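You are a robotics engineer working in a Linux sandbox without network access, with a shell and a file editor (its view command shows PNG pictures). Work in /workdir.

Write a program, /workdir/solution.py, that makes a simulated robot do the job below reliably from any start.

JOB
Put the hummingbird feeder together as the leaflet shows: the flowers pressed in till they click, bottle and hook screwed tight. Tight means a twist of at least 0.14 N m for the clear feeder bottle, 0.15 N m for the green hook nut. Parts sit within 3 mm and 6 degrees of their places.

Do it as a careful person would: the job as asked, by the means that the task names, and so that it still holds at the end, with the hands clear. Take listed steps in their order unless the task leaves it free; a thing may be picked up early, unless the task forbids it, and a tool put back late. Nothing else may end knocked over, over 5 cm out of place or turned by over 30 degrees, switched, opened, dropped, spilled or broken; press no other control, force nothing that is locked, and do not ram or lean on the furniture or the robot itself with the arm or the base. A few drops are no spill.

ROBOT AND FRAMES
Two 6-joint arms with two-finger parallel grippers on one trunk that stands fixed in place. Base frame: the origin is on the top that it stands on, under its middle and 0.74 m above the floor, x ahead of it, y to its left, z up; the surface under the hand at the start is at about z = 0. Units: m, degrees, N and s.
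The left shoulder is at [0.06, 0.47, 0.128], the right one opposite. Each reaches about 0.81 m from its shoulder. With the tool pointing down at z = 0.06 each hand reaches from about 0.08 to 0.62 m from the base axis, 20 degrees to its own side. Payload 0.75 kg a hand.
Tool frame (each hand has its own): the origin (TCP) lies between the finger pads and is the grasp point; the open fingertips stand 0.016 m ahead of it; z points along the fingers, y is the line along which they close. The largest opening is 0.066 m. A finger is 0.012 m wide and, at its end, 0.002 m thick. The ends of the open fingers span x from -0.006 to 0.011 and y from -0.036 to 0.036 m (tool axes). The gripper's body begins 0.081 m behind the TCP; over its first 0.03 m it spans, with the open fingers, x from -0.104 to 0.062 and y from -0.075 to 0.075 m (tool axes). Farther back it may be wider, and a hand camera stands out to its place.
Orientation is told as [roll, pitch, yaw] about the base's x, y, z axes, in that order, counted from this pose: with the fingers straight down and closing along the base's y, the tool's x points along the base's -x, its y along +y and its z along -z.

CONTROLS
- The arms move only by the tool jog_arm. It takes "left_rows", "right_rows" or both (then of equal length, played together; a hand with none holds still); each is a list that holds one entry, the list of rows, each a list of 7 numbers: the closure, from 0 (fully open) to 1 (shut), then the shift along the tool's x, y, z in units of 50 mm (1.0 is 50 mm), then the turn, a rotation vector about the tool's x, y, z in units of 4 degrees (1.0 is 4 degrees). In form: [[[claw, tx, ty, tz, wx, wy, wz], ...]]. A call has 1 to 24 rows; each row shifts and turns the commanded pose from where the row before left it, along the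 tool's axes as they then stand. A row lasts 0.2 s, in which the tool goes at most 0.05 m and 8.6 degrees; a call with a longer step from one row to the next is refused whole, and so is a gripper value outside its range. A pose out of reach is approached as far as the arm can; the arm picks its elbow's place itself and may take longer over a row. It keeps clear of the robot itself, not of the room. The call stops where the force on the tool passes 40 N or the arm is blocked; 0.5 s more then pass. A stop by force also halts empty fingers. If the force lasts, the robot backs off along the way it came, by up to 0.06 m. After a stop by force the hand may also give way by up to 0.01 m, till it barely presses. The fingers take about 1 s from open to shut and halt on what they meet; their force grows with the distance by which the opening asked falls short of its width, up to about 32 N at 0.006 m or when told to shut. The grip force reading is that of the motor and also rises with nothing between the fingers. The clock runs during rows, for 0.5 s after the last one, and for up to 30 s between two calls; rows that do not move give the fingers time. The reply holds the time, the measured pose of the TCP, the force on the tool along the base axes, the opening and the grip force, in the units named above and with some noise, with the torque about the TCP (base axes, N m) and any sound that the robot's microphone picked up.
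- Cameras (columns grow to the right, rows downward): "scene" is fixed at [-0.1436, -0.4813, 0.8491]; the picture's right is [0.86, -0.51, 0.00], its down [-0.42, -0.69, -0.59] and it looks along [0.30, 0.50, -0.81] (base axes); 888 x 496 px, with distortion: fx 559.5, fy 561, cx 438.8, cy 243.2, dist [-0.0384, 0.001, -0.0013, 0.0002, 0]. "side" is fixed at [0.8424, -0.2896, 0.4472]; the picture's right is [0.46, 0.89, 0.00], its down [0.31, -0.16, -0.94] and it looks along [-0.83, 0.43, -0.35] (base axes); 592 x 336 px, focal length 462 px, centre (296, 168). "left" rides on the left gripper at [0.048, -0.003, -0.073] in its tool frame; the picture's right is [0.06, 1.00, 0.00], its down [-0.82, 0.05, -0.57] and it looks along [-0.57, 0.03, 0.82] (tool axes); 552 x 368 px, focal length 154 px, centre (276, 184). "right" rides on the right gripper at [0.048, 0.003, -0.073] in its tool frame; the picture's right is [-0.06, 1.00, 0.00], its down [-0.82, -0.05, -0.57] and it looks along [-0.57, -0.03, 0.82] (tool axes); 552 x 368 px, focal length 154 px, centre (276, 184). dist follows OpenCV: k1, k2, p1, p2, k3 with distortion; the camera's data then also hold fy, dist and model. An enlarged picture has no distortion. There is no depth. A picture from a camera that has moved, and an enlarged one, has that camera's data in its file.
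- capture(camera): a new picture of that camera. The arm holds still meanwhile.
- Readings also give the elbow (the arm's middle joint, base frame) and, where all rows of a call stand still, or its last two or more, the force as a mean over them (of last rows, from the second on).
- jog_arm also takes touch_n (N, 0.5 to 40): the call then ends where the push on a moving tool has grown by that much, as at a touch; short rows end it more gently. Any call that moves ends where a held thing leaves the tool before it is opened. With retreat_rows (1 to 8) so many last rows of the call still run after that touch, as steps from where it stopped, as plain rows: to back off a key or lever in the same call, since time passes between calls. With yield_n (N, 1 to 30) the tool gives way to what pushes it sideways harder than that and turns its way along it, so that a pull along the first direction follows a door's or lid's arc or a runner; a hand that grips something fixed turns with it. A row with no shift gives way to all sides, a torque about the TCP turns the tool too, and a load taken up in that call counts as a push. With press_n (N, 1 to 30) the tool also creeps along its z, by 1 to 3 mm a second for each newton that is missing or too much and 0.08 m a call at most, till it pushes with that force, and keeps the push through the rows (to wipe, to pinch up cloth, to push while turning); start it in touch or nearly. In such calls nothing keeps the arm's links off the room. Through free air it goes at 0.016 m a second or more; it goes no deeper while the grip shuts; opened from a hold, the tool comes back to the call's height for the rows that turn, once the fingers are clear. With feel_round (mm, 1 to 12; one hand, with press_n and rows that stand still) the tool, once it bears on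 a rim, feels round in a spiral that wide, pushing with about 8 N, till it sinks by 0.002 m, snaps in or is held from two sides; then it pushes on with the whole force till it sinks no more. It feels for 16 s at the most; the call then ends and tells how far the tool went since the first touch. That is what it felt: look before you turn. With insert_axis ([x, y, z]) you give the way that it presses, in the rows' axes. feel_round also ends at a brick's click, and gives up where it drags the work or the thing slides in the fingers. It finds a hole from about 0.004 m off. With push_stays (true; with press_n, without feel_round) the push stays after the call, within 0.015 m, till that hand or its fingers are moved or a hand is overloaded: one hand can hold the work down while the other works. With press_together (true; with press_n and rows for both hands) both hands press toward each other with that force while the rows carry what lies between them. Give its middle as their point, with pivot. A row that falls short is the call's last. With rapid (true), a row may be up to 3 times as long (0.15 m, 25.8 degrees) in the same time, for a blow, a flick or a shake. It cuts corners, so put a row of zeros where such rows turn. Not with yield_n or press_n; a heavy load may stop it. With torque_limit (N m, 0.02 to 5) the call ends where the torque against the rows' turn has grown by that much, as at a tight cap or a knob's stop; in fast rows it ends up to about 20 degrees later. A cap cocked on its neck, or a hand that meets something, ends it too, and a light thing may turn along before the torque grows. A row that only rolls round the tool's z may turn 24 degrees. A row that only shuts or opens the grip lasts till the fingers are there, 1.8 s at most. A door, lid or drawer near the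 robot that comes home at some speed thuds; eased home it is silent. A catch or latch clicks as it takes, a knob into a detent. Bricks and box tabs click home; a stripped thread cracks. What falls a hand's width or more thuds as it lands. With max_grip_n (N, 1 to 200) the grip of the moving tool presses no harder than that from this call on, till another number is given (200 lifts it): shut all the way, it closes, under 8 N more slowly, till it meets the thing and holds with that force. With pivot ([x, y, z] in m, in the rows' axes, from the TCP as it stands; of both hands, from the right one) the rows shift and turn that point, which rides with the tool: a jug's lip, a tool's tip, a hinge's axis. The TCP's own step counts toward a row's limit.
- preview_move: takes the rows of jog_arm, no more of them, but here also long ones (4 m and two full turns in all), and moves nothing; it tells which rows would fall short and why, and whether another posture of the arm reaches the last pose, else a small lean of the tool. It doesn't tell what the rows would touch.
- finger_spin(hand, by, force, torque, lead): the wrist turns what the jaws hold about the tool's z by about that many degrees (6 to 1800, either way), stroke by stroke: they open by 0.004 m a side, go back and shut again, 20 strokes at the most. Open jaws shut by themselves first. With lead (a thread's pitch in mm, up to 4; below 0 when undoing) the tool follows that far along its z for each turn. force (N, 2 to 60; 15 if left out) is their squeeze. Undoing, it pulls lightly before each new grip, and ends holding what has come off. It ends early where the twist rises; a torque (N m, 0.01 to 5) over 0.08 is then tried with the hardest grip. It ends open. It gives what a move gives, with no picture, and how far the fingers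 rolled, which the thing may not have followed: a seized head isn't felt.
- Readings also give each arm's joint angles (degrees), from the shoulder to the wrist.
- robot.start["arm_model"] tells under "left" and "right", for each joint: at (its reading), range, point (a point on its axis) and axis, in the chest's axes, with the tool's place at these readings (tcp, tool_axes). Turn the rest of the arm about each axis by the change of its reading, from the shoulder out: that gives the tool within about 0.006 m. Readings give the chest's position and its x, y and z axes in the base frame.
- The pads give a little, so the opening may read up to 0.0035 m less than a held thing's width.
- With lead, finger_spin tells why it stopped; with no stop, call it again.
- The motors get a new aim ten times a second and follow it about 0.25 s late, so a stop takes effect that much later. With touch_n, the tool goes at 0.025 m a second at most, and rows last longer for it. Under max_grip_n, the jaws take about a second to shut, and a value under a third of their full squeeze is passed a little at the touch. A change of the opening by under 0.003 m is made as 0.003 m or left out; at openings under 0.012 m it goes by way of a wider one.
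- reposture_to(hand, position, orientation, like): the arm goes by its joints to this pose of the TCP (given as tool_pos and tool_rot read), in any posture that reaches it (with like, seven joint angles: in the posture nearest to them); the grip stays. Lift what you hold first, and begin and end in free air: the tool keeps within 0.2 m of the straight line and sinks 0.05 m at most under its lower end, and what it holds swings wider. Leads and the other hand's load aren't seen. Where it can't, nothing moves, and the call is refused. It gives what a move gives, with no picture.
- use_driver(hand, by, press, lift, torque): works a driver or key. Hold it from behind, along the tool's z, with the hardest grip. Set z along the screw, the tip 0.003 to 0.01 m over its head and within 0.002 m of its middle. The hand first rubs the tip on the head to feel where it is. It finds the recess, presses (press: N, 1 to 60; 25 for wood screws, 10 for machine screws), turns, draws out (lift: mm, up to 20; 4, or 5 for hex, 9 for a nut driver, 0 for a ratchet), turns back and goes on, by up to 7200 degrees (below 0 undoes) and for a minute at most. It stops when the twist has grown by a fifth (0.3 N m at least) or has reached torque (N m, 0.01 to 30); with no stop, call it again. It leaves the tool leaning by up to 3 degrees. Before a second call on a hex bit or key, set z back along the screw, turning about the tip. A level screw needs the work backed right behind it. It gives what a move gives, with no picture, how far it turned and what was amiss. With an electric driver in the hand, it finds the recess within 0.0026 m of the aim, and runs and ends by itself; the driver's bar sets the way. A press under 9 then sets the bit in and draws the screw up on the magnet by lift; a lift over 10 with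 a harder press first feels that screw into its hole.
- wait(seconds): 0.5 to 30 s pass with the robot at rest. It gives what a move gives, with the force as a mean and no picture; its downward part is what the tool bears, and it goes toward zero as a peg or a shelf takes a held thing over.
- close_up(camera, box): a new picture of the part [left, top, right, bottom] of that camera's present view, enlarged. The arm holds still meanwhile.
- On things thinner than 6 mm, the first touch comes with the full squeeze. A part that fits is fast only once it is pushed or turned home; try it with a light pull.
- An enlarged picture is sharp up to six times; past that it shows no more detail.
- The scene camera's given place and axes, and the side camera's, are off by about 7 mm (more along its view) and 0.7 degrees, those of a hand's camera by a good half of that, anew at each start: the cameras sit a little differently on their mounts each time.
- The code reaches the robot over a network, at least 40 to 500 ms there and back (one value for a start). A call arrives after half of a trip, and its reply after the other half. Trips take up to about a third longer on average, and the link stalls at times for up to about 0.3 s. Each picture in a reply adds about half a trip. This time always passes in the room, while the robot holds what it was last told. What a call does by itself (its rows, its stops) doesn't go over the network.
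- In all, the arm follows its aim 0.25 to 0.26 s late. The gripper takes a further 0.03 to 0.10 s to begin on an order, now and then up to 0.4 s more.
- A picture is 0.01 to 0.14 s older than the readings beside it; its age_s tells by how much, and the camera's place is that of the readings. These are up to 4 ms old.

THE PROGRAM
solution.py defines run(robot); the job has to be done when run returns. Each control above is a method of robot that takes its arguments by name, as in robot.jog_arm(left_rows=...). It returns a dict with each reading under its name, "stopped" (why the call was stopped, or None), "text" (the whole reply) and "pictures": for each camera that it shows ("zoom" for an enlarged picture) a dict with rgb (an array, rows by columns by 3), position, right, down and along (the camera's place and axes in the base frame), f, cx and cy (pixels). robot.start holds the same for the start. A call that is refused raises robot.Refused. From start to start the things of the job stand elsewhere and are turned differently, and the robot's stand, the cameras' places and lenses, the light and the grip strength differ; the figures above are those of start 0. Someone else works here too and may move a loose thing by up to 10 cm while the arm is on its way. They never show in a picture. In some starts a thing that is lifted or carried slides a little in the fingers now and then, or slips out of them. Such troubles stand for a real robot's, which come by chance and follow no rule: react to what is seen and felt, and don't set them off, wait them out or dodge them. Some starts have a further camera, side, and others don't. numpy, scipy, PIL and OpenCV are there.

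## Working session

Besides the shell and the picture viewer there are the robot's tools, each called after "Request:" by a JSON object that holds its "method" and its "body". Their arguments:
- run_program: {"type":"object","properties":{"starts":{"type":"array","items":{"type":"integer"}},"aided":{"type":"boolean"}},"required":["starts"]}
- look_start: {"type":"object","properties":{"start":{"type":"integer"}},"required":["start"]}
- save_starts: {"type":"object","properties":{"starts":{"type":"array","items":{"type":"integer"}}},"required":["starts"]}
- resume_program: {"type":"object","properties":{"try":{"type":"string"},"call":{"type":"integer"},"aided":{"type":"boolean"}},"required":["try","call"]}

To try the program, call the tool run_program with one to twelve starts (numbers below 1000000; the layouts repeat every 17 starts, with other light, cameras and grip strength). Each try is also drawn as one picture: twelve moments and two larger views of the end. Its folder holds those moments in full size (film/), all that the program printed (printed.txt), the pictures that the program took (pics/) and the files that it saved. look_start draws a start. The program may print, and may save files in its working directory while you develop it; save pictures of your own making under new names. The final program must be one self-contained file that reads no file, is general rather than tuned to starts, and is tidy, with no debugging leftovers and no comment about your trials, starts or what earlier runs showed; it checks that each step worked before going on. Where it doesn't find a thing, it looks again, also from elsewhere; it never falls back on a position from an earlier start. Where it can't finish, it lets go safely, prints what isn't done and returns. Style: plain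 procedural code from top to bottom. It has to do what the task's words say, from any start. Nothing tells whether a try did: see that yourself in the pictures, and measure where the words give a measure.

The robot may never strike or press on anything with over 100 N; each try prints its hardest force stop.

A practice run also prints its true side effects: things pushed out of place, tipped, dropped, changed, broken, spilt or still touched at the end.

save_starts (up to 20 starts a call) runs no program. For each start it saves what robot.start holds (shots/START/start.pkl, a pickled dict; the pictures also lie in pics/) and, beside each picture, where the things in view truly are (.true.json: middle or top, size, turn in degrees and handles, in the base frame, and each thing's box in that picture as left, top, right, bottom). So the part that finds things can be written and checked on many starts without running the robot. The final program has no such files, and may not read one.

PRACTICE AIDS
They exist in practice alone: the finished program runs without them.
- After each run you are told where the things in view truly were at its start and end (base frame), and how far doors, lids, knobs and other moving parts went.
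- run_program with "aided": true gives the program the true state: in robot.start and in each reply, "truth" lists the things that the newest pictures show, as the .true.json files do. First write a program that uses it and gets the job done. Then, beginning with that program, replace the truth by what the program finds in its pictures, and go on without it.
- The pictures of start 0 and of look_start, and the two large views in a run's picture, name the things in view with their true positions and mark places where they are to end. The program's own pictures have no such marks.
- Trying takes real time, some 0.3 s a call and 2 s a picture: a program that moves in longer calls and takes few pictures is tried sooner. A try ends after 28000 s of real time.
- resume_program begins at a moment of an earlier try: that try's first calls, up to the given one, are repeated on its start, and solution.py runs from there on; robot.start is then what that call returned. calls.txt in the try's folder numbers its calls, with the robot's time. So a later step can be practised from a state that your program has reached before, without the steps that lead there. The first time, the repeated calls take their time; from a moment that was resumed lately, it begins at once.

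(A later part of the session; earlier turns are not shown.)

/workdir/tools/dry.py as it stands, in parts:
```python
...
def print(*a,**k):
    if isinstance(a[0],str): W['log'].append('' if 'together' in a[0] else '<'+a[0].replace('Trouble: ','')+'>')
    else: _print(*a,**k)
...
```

View /workdir/pics/a.png

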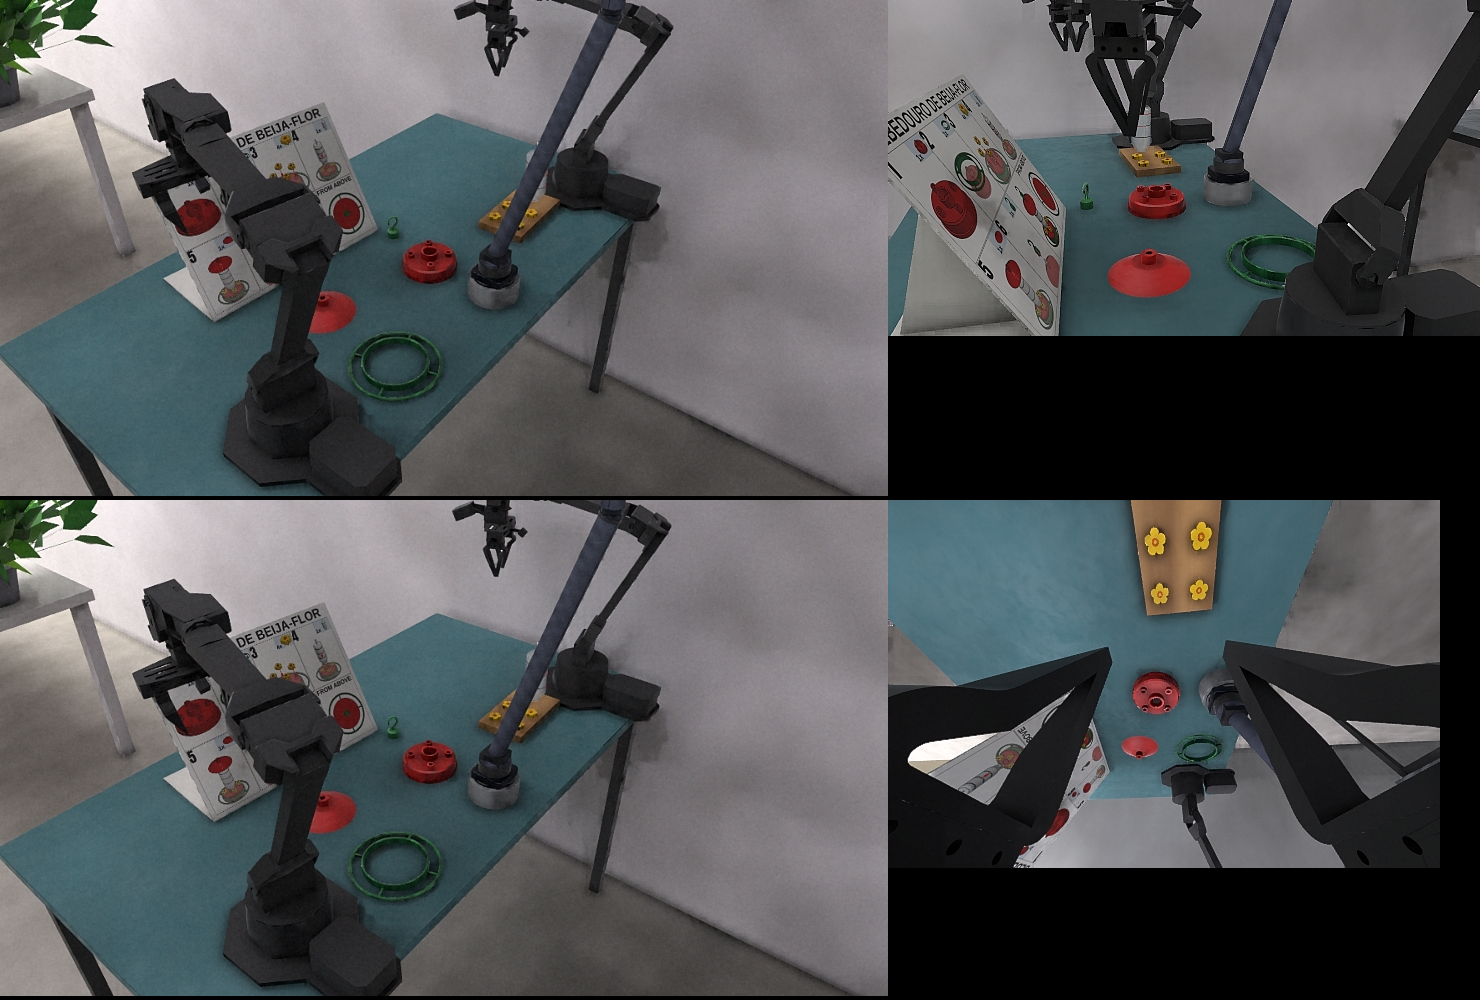

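```bash
cd /workdir && tools/build.sh && python3 - <<'E'
import ast,re,collections
src=open('solution.py').read()
print('long', [i+1 for i,l in enumerate(src.split('\n')) if len(l)>120])
t=ast.parse(src)
names=collections.Counter(n.id for n in ast.walk(t) if isinstance(n,ast.Name) and isinstance(n.ctx,ast.Load))
for n in t.body:
    if isinstance(n,(ast.FunctionDef,ast.ClassDef)):
        if not names[n.name]: print('unused def',n.name)
    if isinstance(n,ast.Assign):
        for x in ast.walk(n):
            if isinstance(x,ast.Name) and isinstance(x.ctx,ast.Store) and not names[x.id]: print('unused const',x.id)
for f in ast.walk(t):
    if isinstance(f,ast.FunctionDef):
        loads={n.id for n in ast.walk(f) if isinstance(n,ast.Name) and isinstance(n.ctx,ast.Load)}
        for a in f.args.args:
            if a.arg not in loads: print('unused arg',f.name,a.arg)
        for n in ast.walk(f):
            if isinstance(n,ast.Name) and isinstance(n.ctx,ast.Store) and n.id not in loads and n.id!='_': print('unused local',f.name,n.id)
print([l for l in src.split('\n') if re.search(r'truth|open\(|pickle|TODO|debug|trial',l)])
E
python3 -m pyflakes solution.py 2>&1 | head; cat src/10_models.py src/30_motion.py src/40_eye.py
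```

```text
built 2033
long []
unused def run
[]
python3.13: No module named pyflakes

# ---------------------------------------------------------------- the parts' shapes, in millimetres
#
# An edge is a point, its tangent, the signed radius of the tube that it outlines, and its kind.
# A solid is an upright tube: x, y, foot, top, outer and inner radius.
# A mark is a circle on which a colour is expected (weight over 0) or not expected: colour, radius, height, weight.

STEP, RED_LINE = 0, 1


def rim(radius, z, count, x=0.0, y=0.0, tube=0.0, arc=(0.0, 360.0), kind=STEP):
    angles = np.radians(np.linspace(*arc, count, endpoint=False) + 1.0)
    return [[x + radius * np.cos(a), y + radius * np.sin(a), z, -np.sin(a), np.cos(a), 0.0, side, kind]
            for a in angles for side in {tube, -tube}]


def rod(a, b, radius, count):
    a, b = np.array(a, float), np.array(b, float)
    return [[*(a + (b - a) * (k + 0.5) / count), *unit(b - a), side, STEP]
            for k in range(count) for side in {radius, -radius}]


def shape_of(name, edges, solids, marks, **facts):
    return {"name": name, "edges": np.array(edges, float) * [MM, MM, MM, 1, 1, 1, MM, 1],
            "solids": np.array(solids, float) * MM, "marks": marks, "colour": marks[0][0], **facts}


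def dish_shape():
    edges = (rim(58, 0, 100) + rim(58, 6, 100) + rim(54, 23, 100) + rim(51, 26, 100) + rim(18, 40, 50)
             + rim(14.65, 40, 50) + rim(18, 26, 40)
             + rod((0, 0, 6), (0, 0, 23), 54, 6) + rod((0, 0, 26), (0, 0, 40), 18, 5))
    solids = [(0, 0, 0, 6, 58, -1), (0, 0, 0, 23, 54, -1), (0, 0, 0, 26, 51, -1), (0, 0, 0, 40, 18, 14.65)]
    for x, y, _ in SOCKETS / MM:
        edges += rim(7.5, 35, 24, x, y) + rim(4.7, 35, 20, x, y) + rim(7.5, 26, 20, x, y)
        edges += rod((x, y, 26), (x, y, 35), 7.5, 3)
        solids.append((x, y, 0, 35, 7.5, 4.7))
    marks = [("red", 26, 26, 0.4), ("red", 47, 22, 0.6), ("red", 74, 12, -0.7), ("pale", 74, 12, -0.5)]
    return shape_of("dish", edges, solids, marks, period=90, yaw_step=3, rest=0.0, level=(0.3, 0.7 * MM))


def ring_shape():
    edges = (rim(58.6, 14, 100) + rim(55.7, 14, 100) + rim(58.6, 0, 100) + rim(55.7, 0, 100)
             + rim(79, 3.1, 100, tube=3.0))
    for k in range(4):
        edges += rod(bearing(90 * k) * 61 + UP * 3, bearing(90 * k) * 74 + UP * 3, 2.6, 9)
    solids = [(0, 0, 0, 14, 58.6, 55.7), (0, 0, 1.0, 5.2, 81.3, 76.7)]
    marks = [("green", 57, 10, 0.6), ("green", 79, 4, 0.6), ("green", 38, 0, -0.6), ("green", 95, 0, -0.6)]
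    return shape_of("ring", edges, solids, marks, period=90, yaw_step=1.8, rest=0.0, level=(0.4, 1.0 * MM))


def flower_shape():
    edges = (rim(4.0, 18.4, 24) + rim(1.85, 18.4, 12) + rim(4.5, 17.2, 24) + rim(3, 0, 16)
             + rod((0, 0, 1), (0, 0, 8), 4, 7))
    solids = [(0, 0, 8, 18.4, 4.0, 1.85), (0, 0, 8, 17.2, 8.5, -1), (0, 0, 0, 8, 3, -1), (0, 0, 1, 8, 4, -1)]
    for angle in range(0, 360, 72):
        x, y, _ = bearing(angle) * 8.25
        arc = (angle - 90, angle + 90)
        edges += rim(5.77, 16.5, 18, x, y, arc=arc) + rim(5.77, 8.5, 18, x, y, arc=arc)
        edges += rod((x, y, 8), (x, y, 15), 5.77, 4)
        solids.append((x, y, 8.5, 16.5, 5.77, -1))
    marks = [("yellow", 9, 14, 1.0), ("yellow", 23, 11, -0.8), ("pale", 23, 11, -0.4)]
    return shape_of("flower", edges, solids, marks, period=72, yaw_step=6, rest=0.010, level=(None, 2.0 * MM))


def bottle_shape():
    edges = (rim(26, 124.2, 80) + rim(22, 130.2, 60) + rim(26, 33.6, 50) + rim(3.0, 160, 20)
             + rod((0, 0, 35), (0, 0, 122), 26, 25) + rod((0, 0, 142), (0, 0, 158), 3.92, 10)
             + rim(14, 0, 30) + rod((0, 0, 0), (0, 0, 14), 14, 6))
    for z in (54.9, 84.0, 113.4):
        edges += rim(26.15, z, 90, kind=RED_LINE)
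    solids = [(0, 0, 33.6, 124.2, 26, -1), (0, 0, 22, 130.2, 22, -1), (0, 0, 0, 30, 14, -1), (0, 0, 0, 160, 3.92, -1)]
    marks = [("pale", 15, 60, 0.3), ("pale", 15, 95, 0.3), ("pale", 15, 128, 0.4), ("pale", 46, 100, -0.8)]
    return shape_of("bottle", edges, solids, marks, period=0, rest=0.006, level=(0.8, 2.0 * MM))


def roof_shape():
    edges = (rim(61, 0, 150) + rim(26, 20, 40) + rim(11, 33.7, 40) + rim(11, 20, 40) + rim(4.3, 33.7, 24)
             + rod((0, 0, 20), (0, 0, 33.7), 11, 5))
    solids = [(0, 0, 0, 33.7, 11, 4.3)] + [(0, 0, -0.5, 2.5 * k + 0.01, 61 - 4.375 * k, 4.3) for k in range(9)]
    marks = [("red", 26, 20, 0.4), ("red", 52, 5, 0.6), ("red", 73, 2, -0.7), ("pale", 73, 2, -0.5)]
    return shape_of("roof", edges, solids, marks, period=0, rest=0.0, level=(0.5, 1.2 * MM))


def nut_shape():
    edges = rim(12.5, 0, 50) + rim(12.5, 15, 50) + rim(8, 19, 30) + rod((0, 0, 0), (0, 0, 15), 12.5, 8)
    solids = [(0, 0, 0, 15, 12.5, -1), (0, 0, 0, 19, 8, -1)]
    for a in np.radians(np.linspace(-10, 200, 24)):
        edges += [[10.8 * np.cos(a), 0, 38 + 10.8 * np.sin(a), -np.sin(a), 0, np.cos(a), side, STEP]
                  for side in (2.3, -2.3)]
    for a in np.radians(np.linspace(-15, 250, 30)):
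        solids.append((10.8 * np.cos(a), 0, 36.5 + 10.8 * np.sin(a), 39.5 + 10.8 * np.sin(a), 1.7, -1))
    marks = [("green", 4, 14, 0.4), ("green", 9, 9, 0.6), ("green", 30, 6, -1.0), ("pale", 30, 6, -0.6)]
    return shape_of("nut", edges, solids, marks, period=180, yaw_step=7.5, rest=0.0, level=(None, 2.0 * MM))


def joined(base, part, seat):
    """The shape of a base with a part upright on it. The ring, and later the roof, leads the search for it."""
    edges, solids, facts = part["edges"].copy(), part["solids"].copy(), {}
    if part is RING or part is ROOF:
        facts = {"guide": (part, seat), "marks": [(c, r, z + seat[2, 3] / MM, w) for c, r, z, w in part["marks"]]}
    if part is RING:
        edges, solids = edges[:0], solids + np.array([0, 0, -5, 1, 1.7, -1.1]) * MM
    if part is FLOWER:
        facts = {"period": 360}
    if part is ROOF:
        base = {**base, "edges": base["edges"][base["edges"][:, 2] > seat[2, 3]], "period": 0, "level": ROOF["level"]}
    edges[:, :3], edges[:, 3:6] = place(seat, edges[:, :3]), edges[:, 3:6] @ seat[:3, :3].T
    solids[:, :3], solids[:, 3] = place(seat, solids[:, :3]), solids[:, 3] + seat[2, 3]
    return {**base, **facts, "edges": np.vstack([base["edges"], edges]), "solids": np.vstack([base["solids"], solids])}


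SOCKETS = np.array([bearing(45 + 90 * k) * 39 + UP * 35 for k in range(4)]) * MM
DISH, RING, FLOWER, BOTTLE, ROOF, NUT = (dish_shape(), ring_shape(), flower_shape(), bottle_shape(), roof_shape(),
                                         nut_shape())
LYING_BOTTLE = {**BOTTLE, "marks": [("pale", 16, 22, 0.7), ("pale", 42, 22, 0.8), ("pale", 100, 22, -1.0)]}
SHAPES = {shape["name"]: shape for shape in (DISH, RING, FLOWER, BOTTLE, ROOF, NUT)}

# ---------------------------------------------------------------- arms

JOINTS = [0, 1, 3, 4, 5, 6]
SHOULDER, ROLL = 1, 5
STIFFNESS = np.array([90.0, 370.0, 260.0, 30.0, 30.0, 6.5])
FRICTION_LAG = np.radians([0.12, 0.82, 0.28, 0.14, 0.16, 0.1])
STEP_SCATTER = np.radians([0.1, 0.14, 0.18, 0.08, 0.08, 0.08])
FULL_OPENING = 0.066
TIP = 0.016
TOUCH = 6.0


class Trouble(Exception):
    """A step did not work."""


def new_arm(robot, hand):
    start = robot.start
    model = start["arm_model"][hand]
    chest = pose(start["chest position"], Rotation.from_matrix(np.array(start["chest axes"]).T).as_matrix())
    arm = {"robot": robot, "hand": hand, "grip": 0.0, "play": np.zeros(6), "held": None, "heard": "", "leeway": 0.0,
           "zero": np.radians(np.array(model["at"])[JOINTS]),
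           "limits": np.radians(np.array(model["range"])[JOINTS]),
           "axes": unit(np.array(model["axis"])[JOINTS]) @ chest[:3, :3].T,
           "points": place(chest, np.array(model["point"])[JOINTS]),
           "tool": chest @ pose(model["tcp"], Rotation.from_matrix(np.array(model["tool_axes"]).T).as_matrix()),
           "offsets": np.zeros(6), "doubt": np.diag(np.radians([0.7, 1.0, 1.2, 2.0, 2.0, 1.5]) ** 2)}
    arm["length"] = size(arm["points"][2] - arm["points"][1]) + size(arm["points"][4] - arm["points"][2])
    take_readings(arm, start)
    arm["given_mount"] = inverse(arm["read"]) @ camera_of(start["pictures"][hand])
    arm.update(mount=arm["given_mount"], levelled_at=arm["joints"], balance=balance_of(start["pictures"][hand]),
               wide=view_of(start["pictures"][hand], np.eye(4)))
    return arm


def chain(arm, joints):
    """The tool's pose and Jacobian at these joint angles."""
    t, axes, points = np.eye(4), [], []
    turns = Rotation.from_rotvec(arm["axes"] * (joints - arm["zero"])[:, None]).as_matrix()
    for axis, point, rotation in zip(arm["axes"], arm["points"], turns):
        axes.append(t[:3, :3] @ axis)
        points.append(place(t, point))
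        t = t @ pose(point - rotation @ point, rotation)
    t = t @ arm["tool"]
    return t, np.vstack([np.cross(axes, t[:3, 3] - np.array(points)).T, np.array(axes).T])


def joints_for(arm, goal, joints):
    for _ in range(30):
        t, jacobian = chain(arm, joints)
        step = np.linalg.solve(jacobian.T @ jacobian + 1e-7 * np.eye(6), jacobian.T @ difference(t, goal))
        joints = joints + step * min(1.0, 0.4 / max(np.abs(step).max(), 1e-9))
        if np.abs(step).max() < 1e-5:
            break
    return joints


def take_readings(arm, reply):
    hand = arm["hand"]
    rotation = Rotation.from_euler("xyz", reply[hand + "_tool_rot"], degrees=True).as_matrix() @ DOWNWARD
    arm["read"] = pose(reply[hand + "_tool_pos"], rotation)
    arm["joints"] = joints_for(arm, arm["read"], np.radians(np.array(reply[hand + "_joint angles"])[JOINTS]))
    arm["force"] = np.array(reply.get(hand + "_mean force", reply[hand + "_ft_force"]))
    arm["moment"] = np.array(reply[hand + "_moment"])
    arm["width"] = reply[hand + "_width"]


def true_pose(arm, joints=None):
    """Where the tool is, with the joints' offsets as far as they are known."""
    return chain(arm, (arm["joints"] if joints is None else joints) + arm["offsets"])[0]


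def note_joints(arm, joints):
    """The joints have crept or been pushed to these angles while the motors' aim stayed."""
    most = np.maximum(np.abs(arm["play"]), FRICTION_LAG)
    arm.update(play=np.clip(arm["play"] + arm["joints"] - joints, -most, most), joints=joints)


def rows_through(poses, grip):
    rows = []
    for a, b in zip(poses, poses[1:]):
        shift, rotation = (inverse(a) @ b)[:3, 3], turn_of((inverse(a) @ b)[:3, :3])
        count = int(max(size(shift) / 0.048, np.degrees(size(rotation)) / 8.4)) + 1
        for k in range(count):
            step = turn(-rotation * k / count) @ shift / count
            rows.append([float(x) for x in np.r_[grip, step / 0.05, np.degrees(rotation) / count / 4]])
    return rows


def jog(arm, rows, **options):
    """Play the rows. Returns the last reply."""
    for k in range(0, len(rows), 24):
        reply = arm["robot"].jog_arm(**{arm["hand"] + "_rows": [rows[k:k + 24]]}, **options)
        take_readings(arm, reply)
        arm["heard"] += reply["text"]
        if reply["stopped"]:
            break
    return reply


def still(arm, count=1):
    return [[float(arm["grip"]), 0.0, 0.0, 0.0, 0.0, 0.0, 0.0]] * count


def drive(arm, aims, rest=2, **options):
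    """Lead the motors' aim through these joint angles, and note by how much the joints then trail it."""
    rows = rows_through([chain(arm, a)[0] for a in [arm["joints"] + arm["play"], *aims]], arm["grip"])
    reply = jog(arm, rows + still(arm, rest), **options)
    arm["play"] = (aims[-1] - arm["joints"]) * (not reply["stopped"])
    return reply


def follow(arm, path, **options):
    """Drive the joints along a path, each led by as much as its friction makes it lag."""
    before, lead, aims = arm["joints"], arm["play"], []
    for previous, joints in zip([before] + path, path):
        wanted = np.where(np.abs(joints - previous) > 1e-4, np.sign(joints - previous) * FRICTION_LAG, lead)
        if not aims and len(path) > 1 and np.abs(wanted - lead).max() > 5e-3:
            aims.append(previous + wanted)
        lead = wanted
        aims.append(joints + lead)
    reply = drive(arm, aims, **options)
    asked, went = path[-1] - before, arm["joints"] - before
    slid = (np.abs(asked) > 1e-4) & (went * np.sign(asked) > np.radians(0.12)) | (np.abs(went[:ROLL]).max() > 0.05)
    most = np.maximum(np.abs(lead), FRICTION_LAG)
    arm["play"] = np.clip(np.where(slid & (not reply["stopped"]), lead, arm["play"]), -most, most)
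    if reply["stopped"]:
        raise Trouble(f"the {arm['hand']} arm was stopped on its way")
    short = difference(true_pose(arm), true_pose(arm, path[-1]))
    if size(short[:3]) > 0.03 or np.degrees(size(short[3:])) > 6:
        arm["play"] = np.zeros(6)
        raise Trouble(f"the {arm['hand']} arm fell short of its goal")


def shift_aim(arm, change):
    """Change the motors' aim gently by these angles."""
    first = arm["joints"] + arm["play"]
    count = int(np.degrees(max(np.abs(change[:3]).max() / 0.3, np.abs(change).max() / 1.5))) + 1
    return drive(arm, [first + change * (k + 1) / count for k in range(count)])


def sink(arm, depth):
    """Feel downward by the shoulder alone, which keeps the hand from straying sideways. Returns how far it went."""
    before, jacobian = chain(arm, arm["joints"] + arm["offsets"])
    step = -depth / jacobian[2, SHOULDER]
    shift_aim(arm, (step + np.sign(step) * FRICTION_LAG - arm["play"]) * np.eye(6)[SHOULDER])
    most = np.where(np.arange(6) == SHOULDER, np.inf, FRICTION_LAG)
    arm["play"] = np.clip(arm["play"], -most, most)
    return before[2, 3] - true_pose(arm)[2, 3]


def arc_drift(arm, point):
    """How far sideways a point goes while the shoulder sinks it by the last few millimetres."""
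    out = point - arm["points"][1]
    return out * [1, 1, 0] * 4.5 * MM * out[2] / size(out[:2]) ** 2


def strayed(arm, stance):
    """By what angles the joints are off from holding the tool straight over or under its stance."""
    here = true_pose(arm)
    wanted = pose(np.r_[stance[:2, 3], here[2, 3]], swing(here[:3, 2], stance[:3, 2]) @ here[:3, :3])
    off = arm["joints"] + arm["offsets"] - joints_for(arm, wanted, arm["joints"] + arm["offsets"])
    return off * (np.arange(6) != ROLL)


def bear_down(arm, stance, force, tries=4):
    """Press straight down with that force on what the hand holds, and keep the soft joints from bending aside."""
    for _ in range(tries):
        lacking = min(force - arm["force"][2], 10.0)
        if abs(lacking) < 2.5:
            break
        levers = chain(arm, arm["joints"] + arm["offsets"])[1][2]
        change = -lacking * levers / STIFFNESS - 0.7 * strayed(arm, stance)
        down = -np.sign(levers[SHOULDER])
        change[SHOULDER] += down * max(0.0, 0.7 * FRICTION_LAG[SHOULDER] - down * arm["play"][SHOULDER])
        shift_aim(arm, change)


def ease_off(arm, stance):
    """Take the load off, so that the hand stays in its place when it opens."""
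    shift_aim(arm, -arm["play"] - strayed(arm, stance))


def roll_sense(arm):
    """The sign of the wrist's roll that turns the tool clockwise, seen from above."""
    return -np.sign(chain(arm, arm["joints"])[1][5, ROLL])


def roll_room(arm):
    """By how many degrees the wrist can still roll clockwise."""
    return np.degrees(arm["limits"][ROLL, 1] - roll_sense(arm) * arm["joints"][ROLL]) - 5


def roll(arm, degrees, pace, **options):
    """Roll the wrist clockwise, by pace degrees a row at the most."""
    count = int(np.ceil(abs(degrees) / pace))
    before, turned = arm["joints"], np.radians(degrees) * roll_sense(arm) * np.eye(6)[ROLL]
    reply = jog(arm, [still(arm)[0][:6] + [degrees / count / 4]] * count + still(arm, 2), **options)
    arm["play"] = (arm["play"] + before + turned - arm["joints"]) * (not reply["stopped"])
    return reply


def twist(arm):
    """The clockwise torque on what the hand holds, from its reading and from how far the wrist trails its aim."""
    return 0.7 * arm["moment"][2] + 0.3 * STIFFNESS[ROLL] * arm["play"][ROLL] * roll_sense(arm)


def straight_path(arm, goal, step, joints=None):
    """Joint angles along the straight way to a true pose; the wrist rolls the way that its range allows."""
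    joints = arm["joints"] if joints is None else joints
    here = true_pose(arm, joints)
    lean = turn_of(swing(here[:3, 2], goal[:3, 2]))
    rolled = heading((goal[:3, :3].T @ turn(lean) @ here[:3, :3])[0])
    best = None
    for angle in sorted((rolled, rolled - 360, rolled + 360), key=abs)[:2]:
        count = int(max(1, np.ceil(size(goal[:3, 3] - here[:3, 3]) / step),
                        np.ceil(np.hypot(angle, np.degrees(size(lean))) / 6.8)))
        path, at = [], joints + arm["offsets"]
        for t in np.arange(1, count + 1) / count:
            at = joints_for(arm, pose(here[:3, 3] + t * (goal[:3, 3] - here[:3, 3]),
                                      turn(lean * t) @ here[:3, :3] @ spin(angle * t)), at)
            path.append(at - arm["offsets"])
        excess = max(0.0, abs(path[-1][5]) - arm["limits"][5, 1] + 0.03)
        if best is None or excess < best[0]:
            best = (excess, path)
        if excess == 0:
            break
    return best[1]


def move(arm, goal, step=0.03, **options):
    follow(arm, straight_path(arm, goal, step), **options)


def trim(arm, goal, point=(0.0, 0.0, TIP), flat=0.6 * MM, tall=1.2 * MM, tilt=1.0, tries=4):
    """Bring a point of the tool to its goal with as few and as fine joints as will do. It gives up at a touch."""
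    for attempt in range(tries + 1):
        here, jacobian = chain(arm, arm["joints"] + arm["offsets"])
        lever = here[:3, :3] @ np.array(point)
        error = difference(here, goal)
        error[:3] = place(goal, point) - place(here, point)
        done = size(error[:2]) < flat and abs(error[2]) < tall and np.degrees(size(error[3:])) < tilt * 1.3
        if done or attempt == tries or arm["force"][2] > TOUCH:
            return done
        jacobian[:3] += np.cross(jacobian[3:].T, lever).T
        weights = 1 / np.array([flat, flat, tall] + [np.radians(tilt)] * 3)
        slopes, error = jacobian * weights[:, None], error * weights
        best = None
        for pattern in range(1, 64):
            used = np.array([pattern >> k & 1 for k in range(6)], bool)
            step = np.zeros(6)
            step[used] = np.linalg.lstsq(slopes[:, used], error, rcond=None)[0]
            cost = size(slopes @ step - error) ** 2 + 0.5 * ((slopes * STEP_SCATTER)[:, used] ** 2).sum()
            if best is None or cost < best[0]:
                best = (cost, step)
        count = int(np.ceil(max(np.abs(best[1]).max() / 0.03, 1)))
        follow(arm, [arm["joints"] + best[1] * (k + 1) / count for k in range(count)])


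def set_opening(arm, width):
    arm["grip"] = float(np.clip(1 - width / FULL_OPENING, 0, 1))
    before = arm["joints"]
    jog(arm, still(arm))
    now, arm["joints"] = arm["joints"], before
    note_joints(arm, now)


def touch_down(arm, depth):
    """Feel downward by about that far, or till the hand or its load rests on something. Returns how far it went."""
    gone, more = 0.0, 0.0
    for _ in range(3 + int(depth / (4 * MM))):
        if arm["force"][2] > 4.0 or gone > depth - MM:
            break
        went = sink(arm, np.clip(depth - gone, 3 * MM, 5 * MM) + more)
        gone, more = gone + went, (more + 1.2 * MM) * (went < MM)
    return gone

# ---------------------------------------------------------------- seeing with a hand's camera

def finger_corners(width, side):
    """Corners of a finger's pointed end and of its broad root, in the tool's frame."""
    end = np.array([(-1.7, 0, 16), (8.5, 0, 16), (8.5, 1.4, 16), (17, 21.6, -29), (-17.5, 4, -29), (-17.5, 22, -29)])
    root = np.array([(17, 20, -28), (17, 55, -33), (17, 55, -55), (-17.5, 3, -29), (-17.5, 1, -68), (-40, 60, -50)])
    return [(corners * MM + [0, width / 2, 0]) * [1, side, 1] for corners in (end, root)]


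def look(arm, around=None):
    """A new view from the hand's camera, enlarged round these points if any are given."""
    hand = arm["hand"]
    if around is None:
        picture = arm["robot"].capture(camera=hand)["pictures"][hand]
    else:
        pixels = project(arm["wide"], place(inverse(true_pose(arm) @ arm["mount"]), around))[0]
        picture = arm["robot"].close_up(camera=hand, box=box_round(arm["wide"], pixels))["pictures"]["zoom"]
    note_joints(arm, joints_for(arm, camera_of(picture) @ inverse(arm["given_mount"]), arm["joints"]))
    view = view_of(picture, arm["mount"], arm["balance"])
    for corners in finger_corners(arm["width"], 1) + finger_corners(arm["width"], -1):
        cv2.fillConvexPoly(view["hidden"], cv2.convexHull(np.int32(np.clip(project(view, corners)[0], -5e3, 5e3))), 1.0)
    view["hidden"] = cv2.dilate(view["hidden"], np.ones((3, 3)), iterations=int(1 + view["focal"][0] / 200))
    view["camera"] = true_pose(arm) @ arm["mount"]
    return view


def box_round(wide, pixels):
    """A box of the picture's own proportions that holds these pixels, as far as the picture does."""
    whole = np.array(wide["rgb"].shape[1::-1], float)
    low, high = np.clip(pixels.min(0), 0, whole), np.clip(pixels.max(0), 0, whole)
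    half = whole / 2 * np.clip(((high - low) / whole).max(), 1 / 6, 0.95)
    middle = np.clip((low + high) / 2, half, whole - half)
    return [int(round(x)) for x in np.r_[middle - half, middle + half]]


def extent(shape, where, margin=6 * MM):
    """Points that enclose a part."""
    points = shape["edges"][::3, :3]
    return place(where, points + unit(points - points.mean(0)) * margin)


def finger_edges(width):
    rows = []
    for side in (1, -1):
        for a, b in (((-1.67, 0, 16), (8.44, 0, 16)), ((-1.67, 0, 16), (-12.2, 2.7, -14)),
                     ((8.44, 1.33, 16), (13.2, 12.6, -9))):
            a, b = [(np.array(p) * MM + [0, width / 2, 0]) * [1, side, 1] for p in (a, b)]
            rows += [np.r_[a + (b - a) * t, unit(b - a), np.array([0.003, side * (width / 2 + 0.005), 0.0])]
                     for t in np.linspace(0.12, 0.88, 14)]
    return np.split(np.array(rows), 3, axis=1)


def find_mount(arm):
    """Find where the camera sits on the hand from where it sees the open fingertips."""
    points, along, core = finger_edges(arm["width"])
    view = look(arm, place(true_pose(arm), np.vstack([points + 0.008, points - 0.008])))
    view.update(camera=arm["given_mount"], hidden=view["hidden"] * 0)
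    across = unit(np.cross(along, points - view["camera"][:3, 3]))
    across *= np.sign(((points - core) * across).sum(1, keepdims=True))
    steps = np.arange(-12, 12.1, 1.5) * MM
    shifts = np.stack(np.meshgrid(steps, steps, steps), -1).reshape(-1, 1, 3)
    light = view["root"].mean(-1)
    outer, inner = [sample(light, project(view, points + shifts + across * side * 1.3 * MM)[0]) for side in (1, -1)]
    contrast, fits = np.clip(outer - inner, -1, 2).mean(1), []
    edges = {"points": points, "along": along, "across": across, "kind": np.zeros(len(points))}
    slack = (0.01, 0.01, 0.01, 0.15, 0.15, 0.3)
    for _ in range(6):
        where = pose(shifts[contrast.argmax(), 0])
        contrast[np.linalg.norm(shifts[:, 0] - where[:3, 3], axis=1) < 4 * MM] = -1
        for reach in (2.5, 1.5, 0.8):
            where, share = pull_onto_edges(view, where, edges, reach * MM, np.eye(4), slack)
        fits.append((where, share))
    where, share = max(fits, key=lambda entry: entry[1])
    if share > 0.72:
        arm["mount"] = inverse(where) @ arm["given_mount"]
    return share > 0.72


def level(arm, shape, where, height):
    """Learn the joints' offsets from a part, if it stands upright at its known height. Returns its corrected pose."""
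    tool, jacobian = chain(arm, arm["joints"] + arm["offsets"])
    gone = np.abs(arm["joints"] - arm["levelled_at"])[:5].max()
    arm["doubt"] = arm["doubt"] + np.eye(6) * (np.radians(0.03) + 0.008 * gone) ** 2
    lifting = jacobian[2] + np.cross(jacobian[3:].T, where[:3, 3] - tool[:3, 3])[:, 2]
    slopes = np.vstack([jacobian[3:5], lifting])
    wrong = np.r_[turn_of(swing(where[:3, 2], UP))[:2], height - where[2, 3]]
    tilt_noise = np.radians(shape["level"][0] or 90.0)
    noise = np.diag([tilt_noise, tilt_noise, shape["level"][1]]) ** 2
    surprise = np.linalg.inv(slopes @ arm["doubt"] @ slopes.T + noise)
    if wrong @ surprise @ wrong > 36 or tilt_of(where) > 12:
        return where
    gain = arm["doubt"] @ slopes.T @ surprise
    arm.update(offsets=arm["offsets"] + gain @ wrong, doubt=arm["doubt"] - gain @ slopes @ arm["doubt"],
               levelled_at=arm["joints"])
    return true_pose(arm) @ inverse(tool) @ where


def slack_for(arm, shape, sideways):
    """How far a standing part may seem to be from where it is expected, by how well the arm is known."""
    jacobian = chain(arm, arm["joints"] + arm["offsets"])[1]
    spread = np.sqrt(np.diag(jacobian @ arm["doubt"] @ jacobian.T))
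    tilt = np.degrees(spread[3:5].max()) + (1.0 if shape["level"][0] else 0.3)
    return sideways, sideways, spread[2] + 3 * MM, tilt, tilt, 20.0


def held_parts(arm):
    return [(arm["held"][0], true_pose(arm) @ arm["held"][1])] if arm["held"] else []
```

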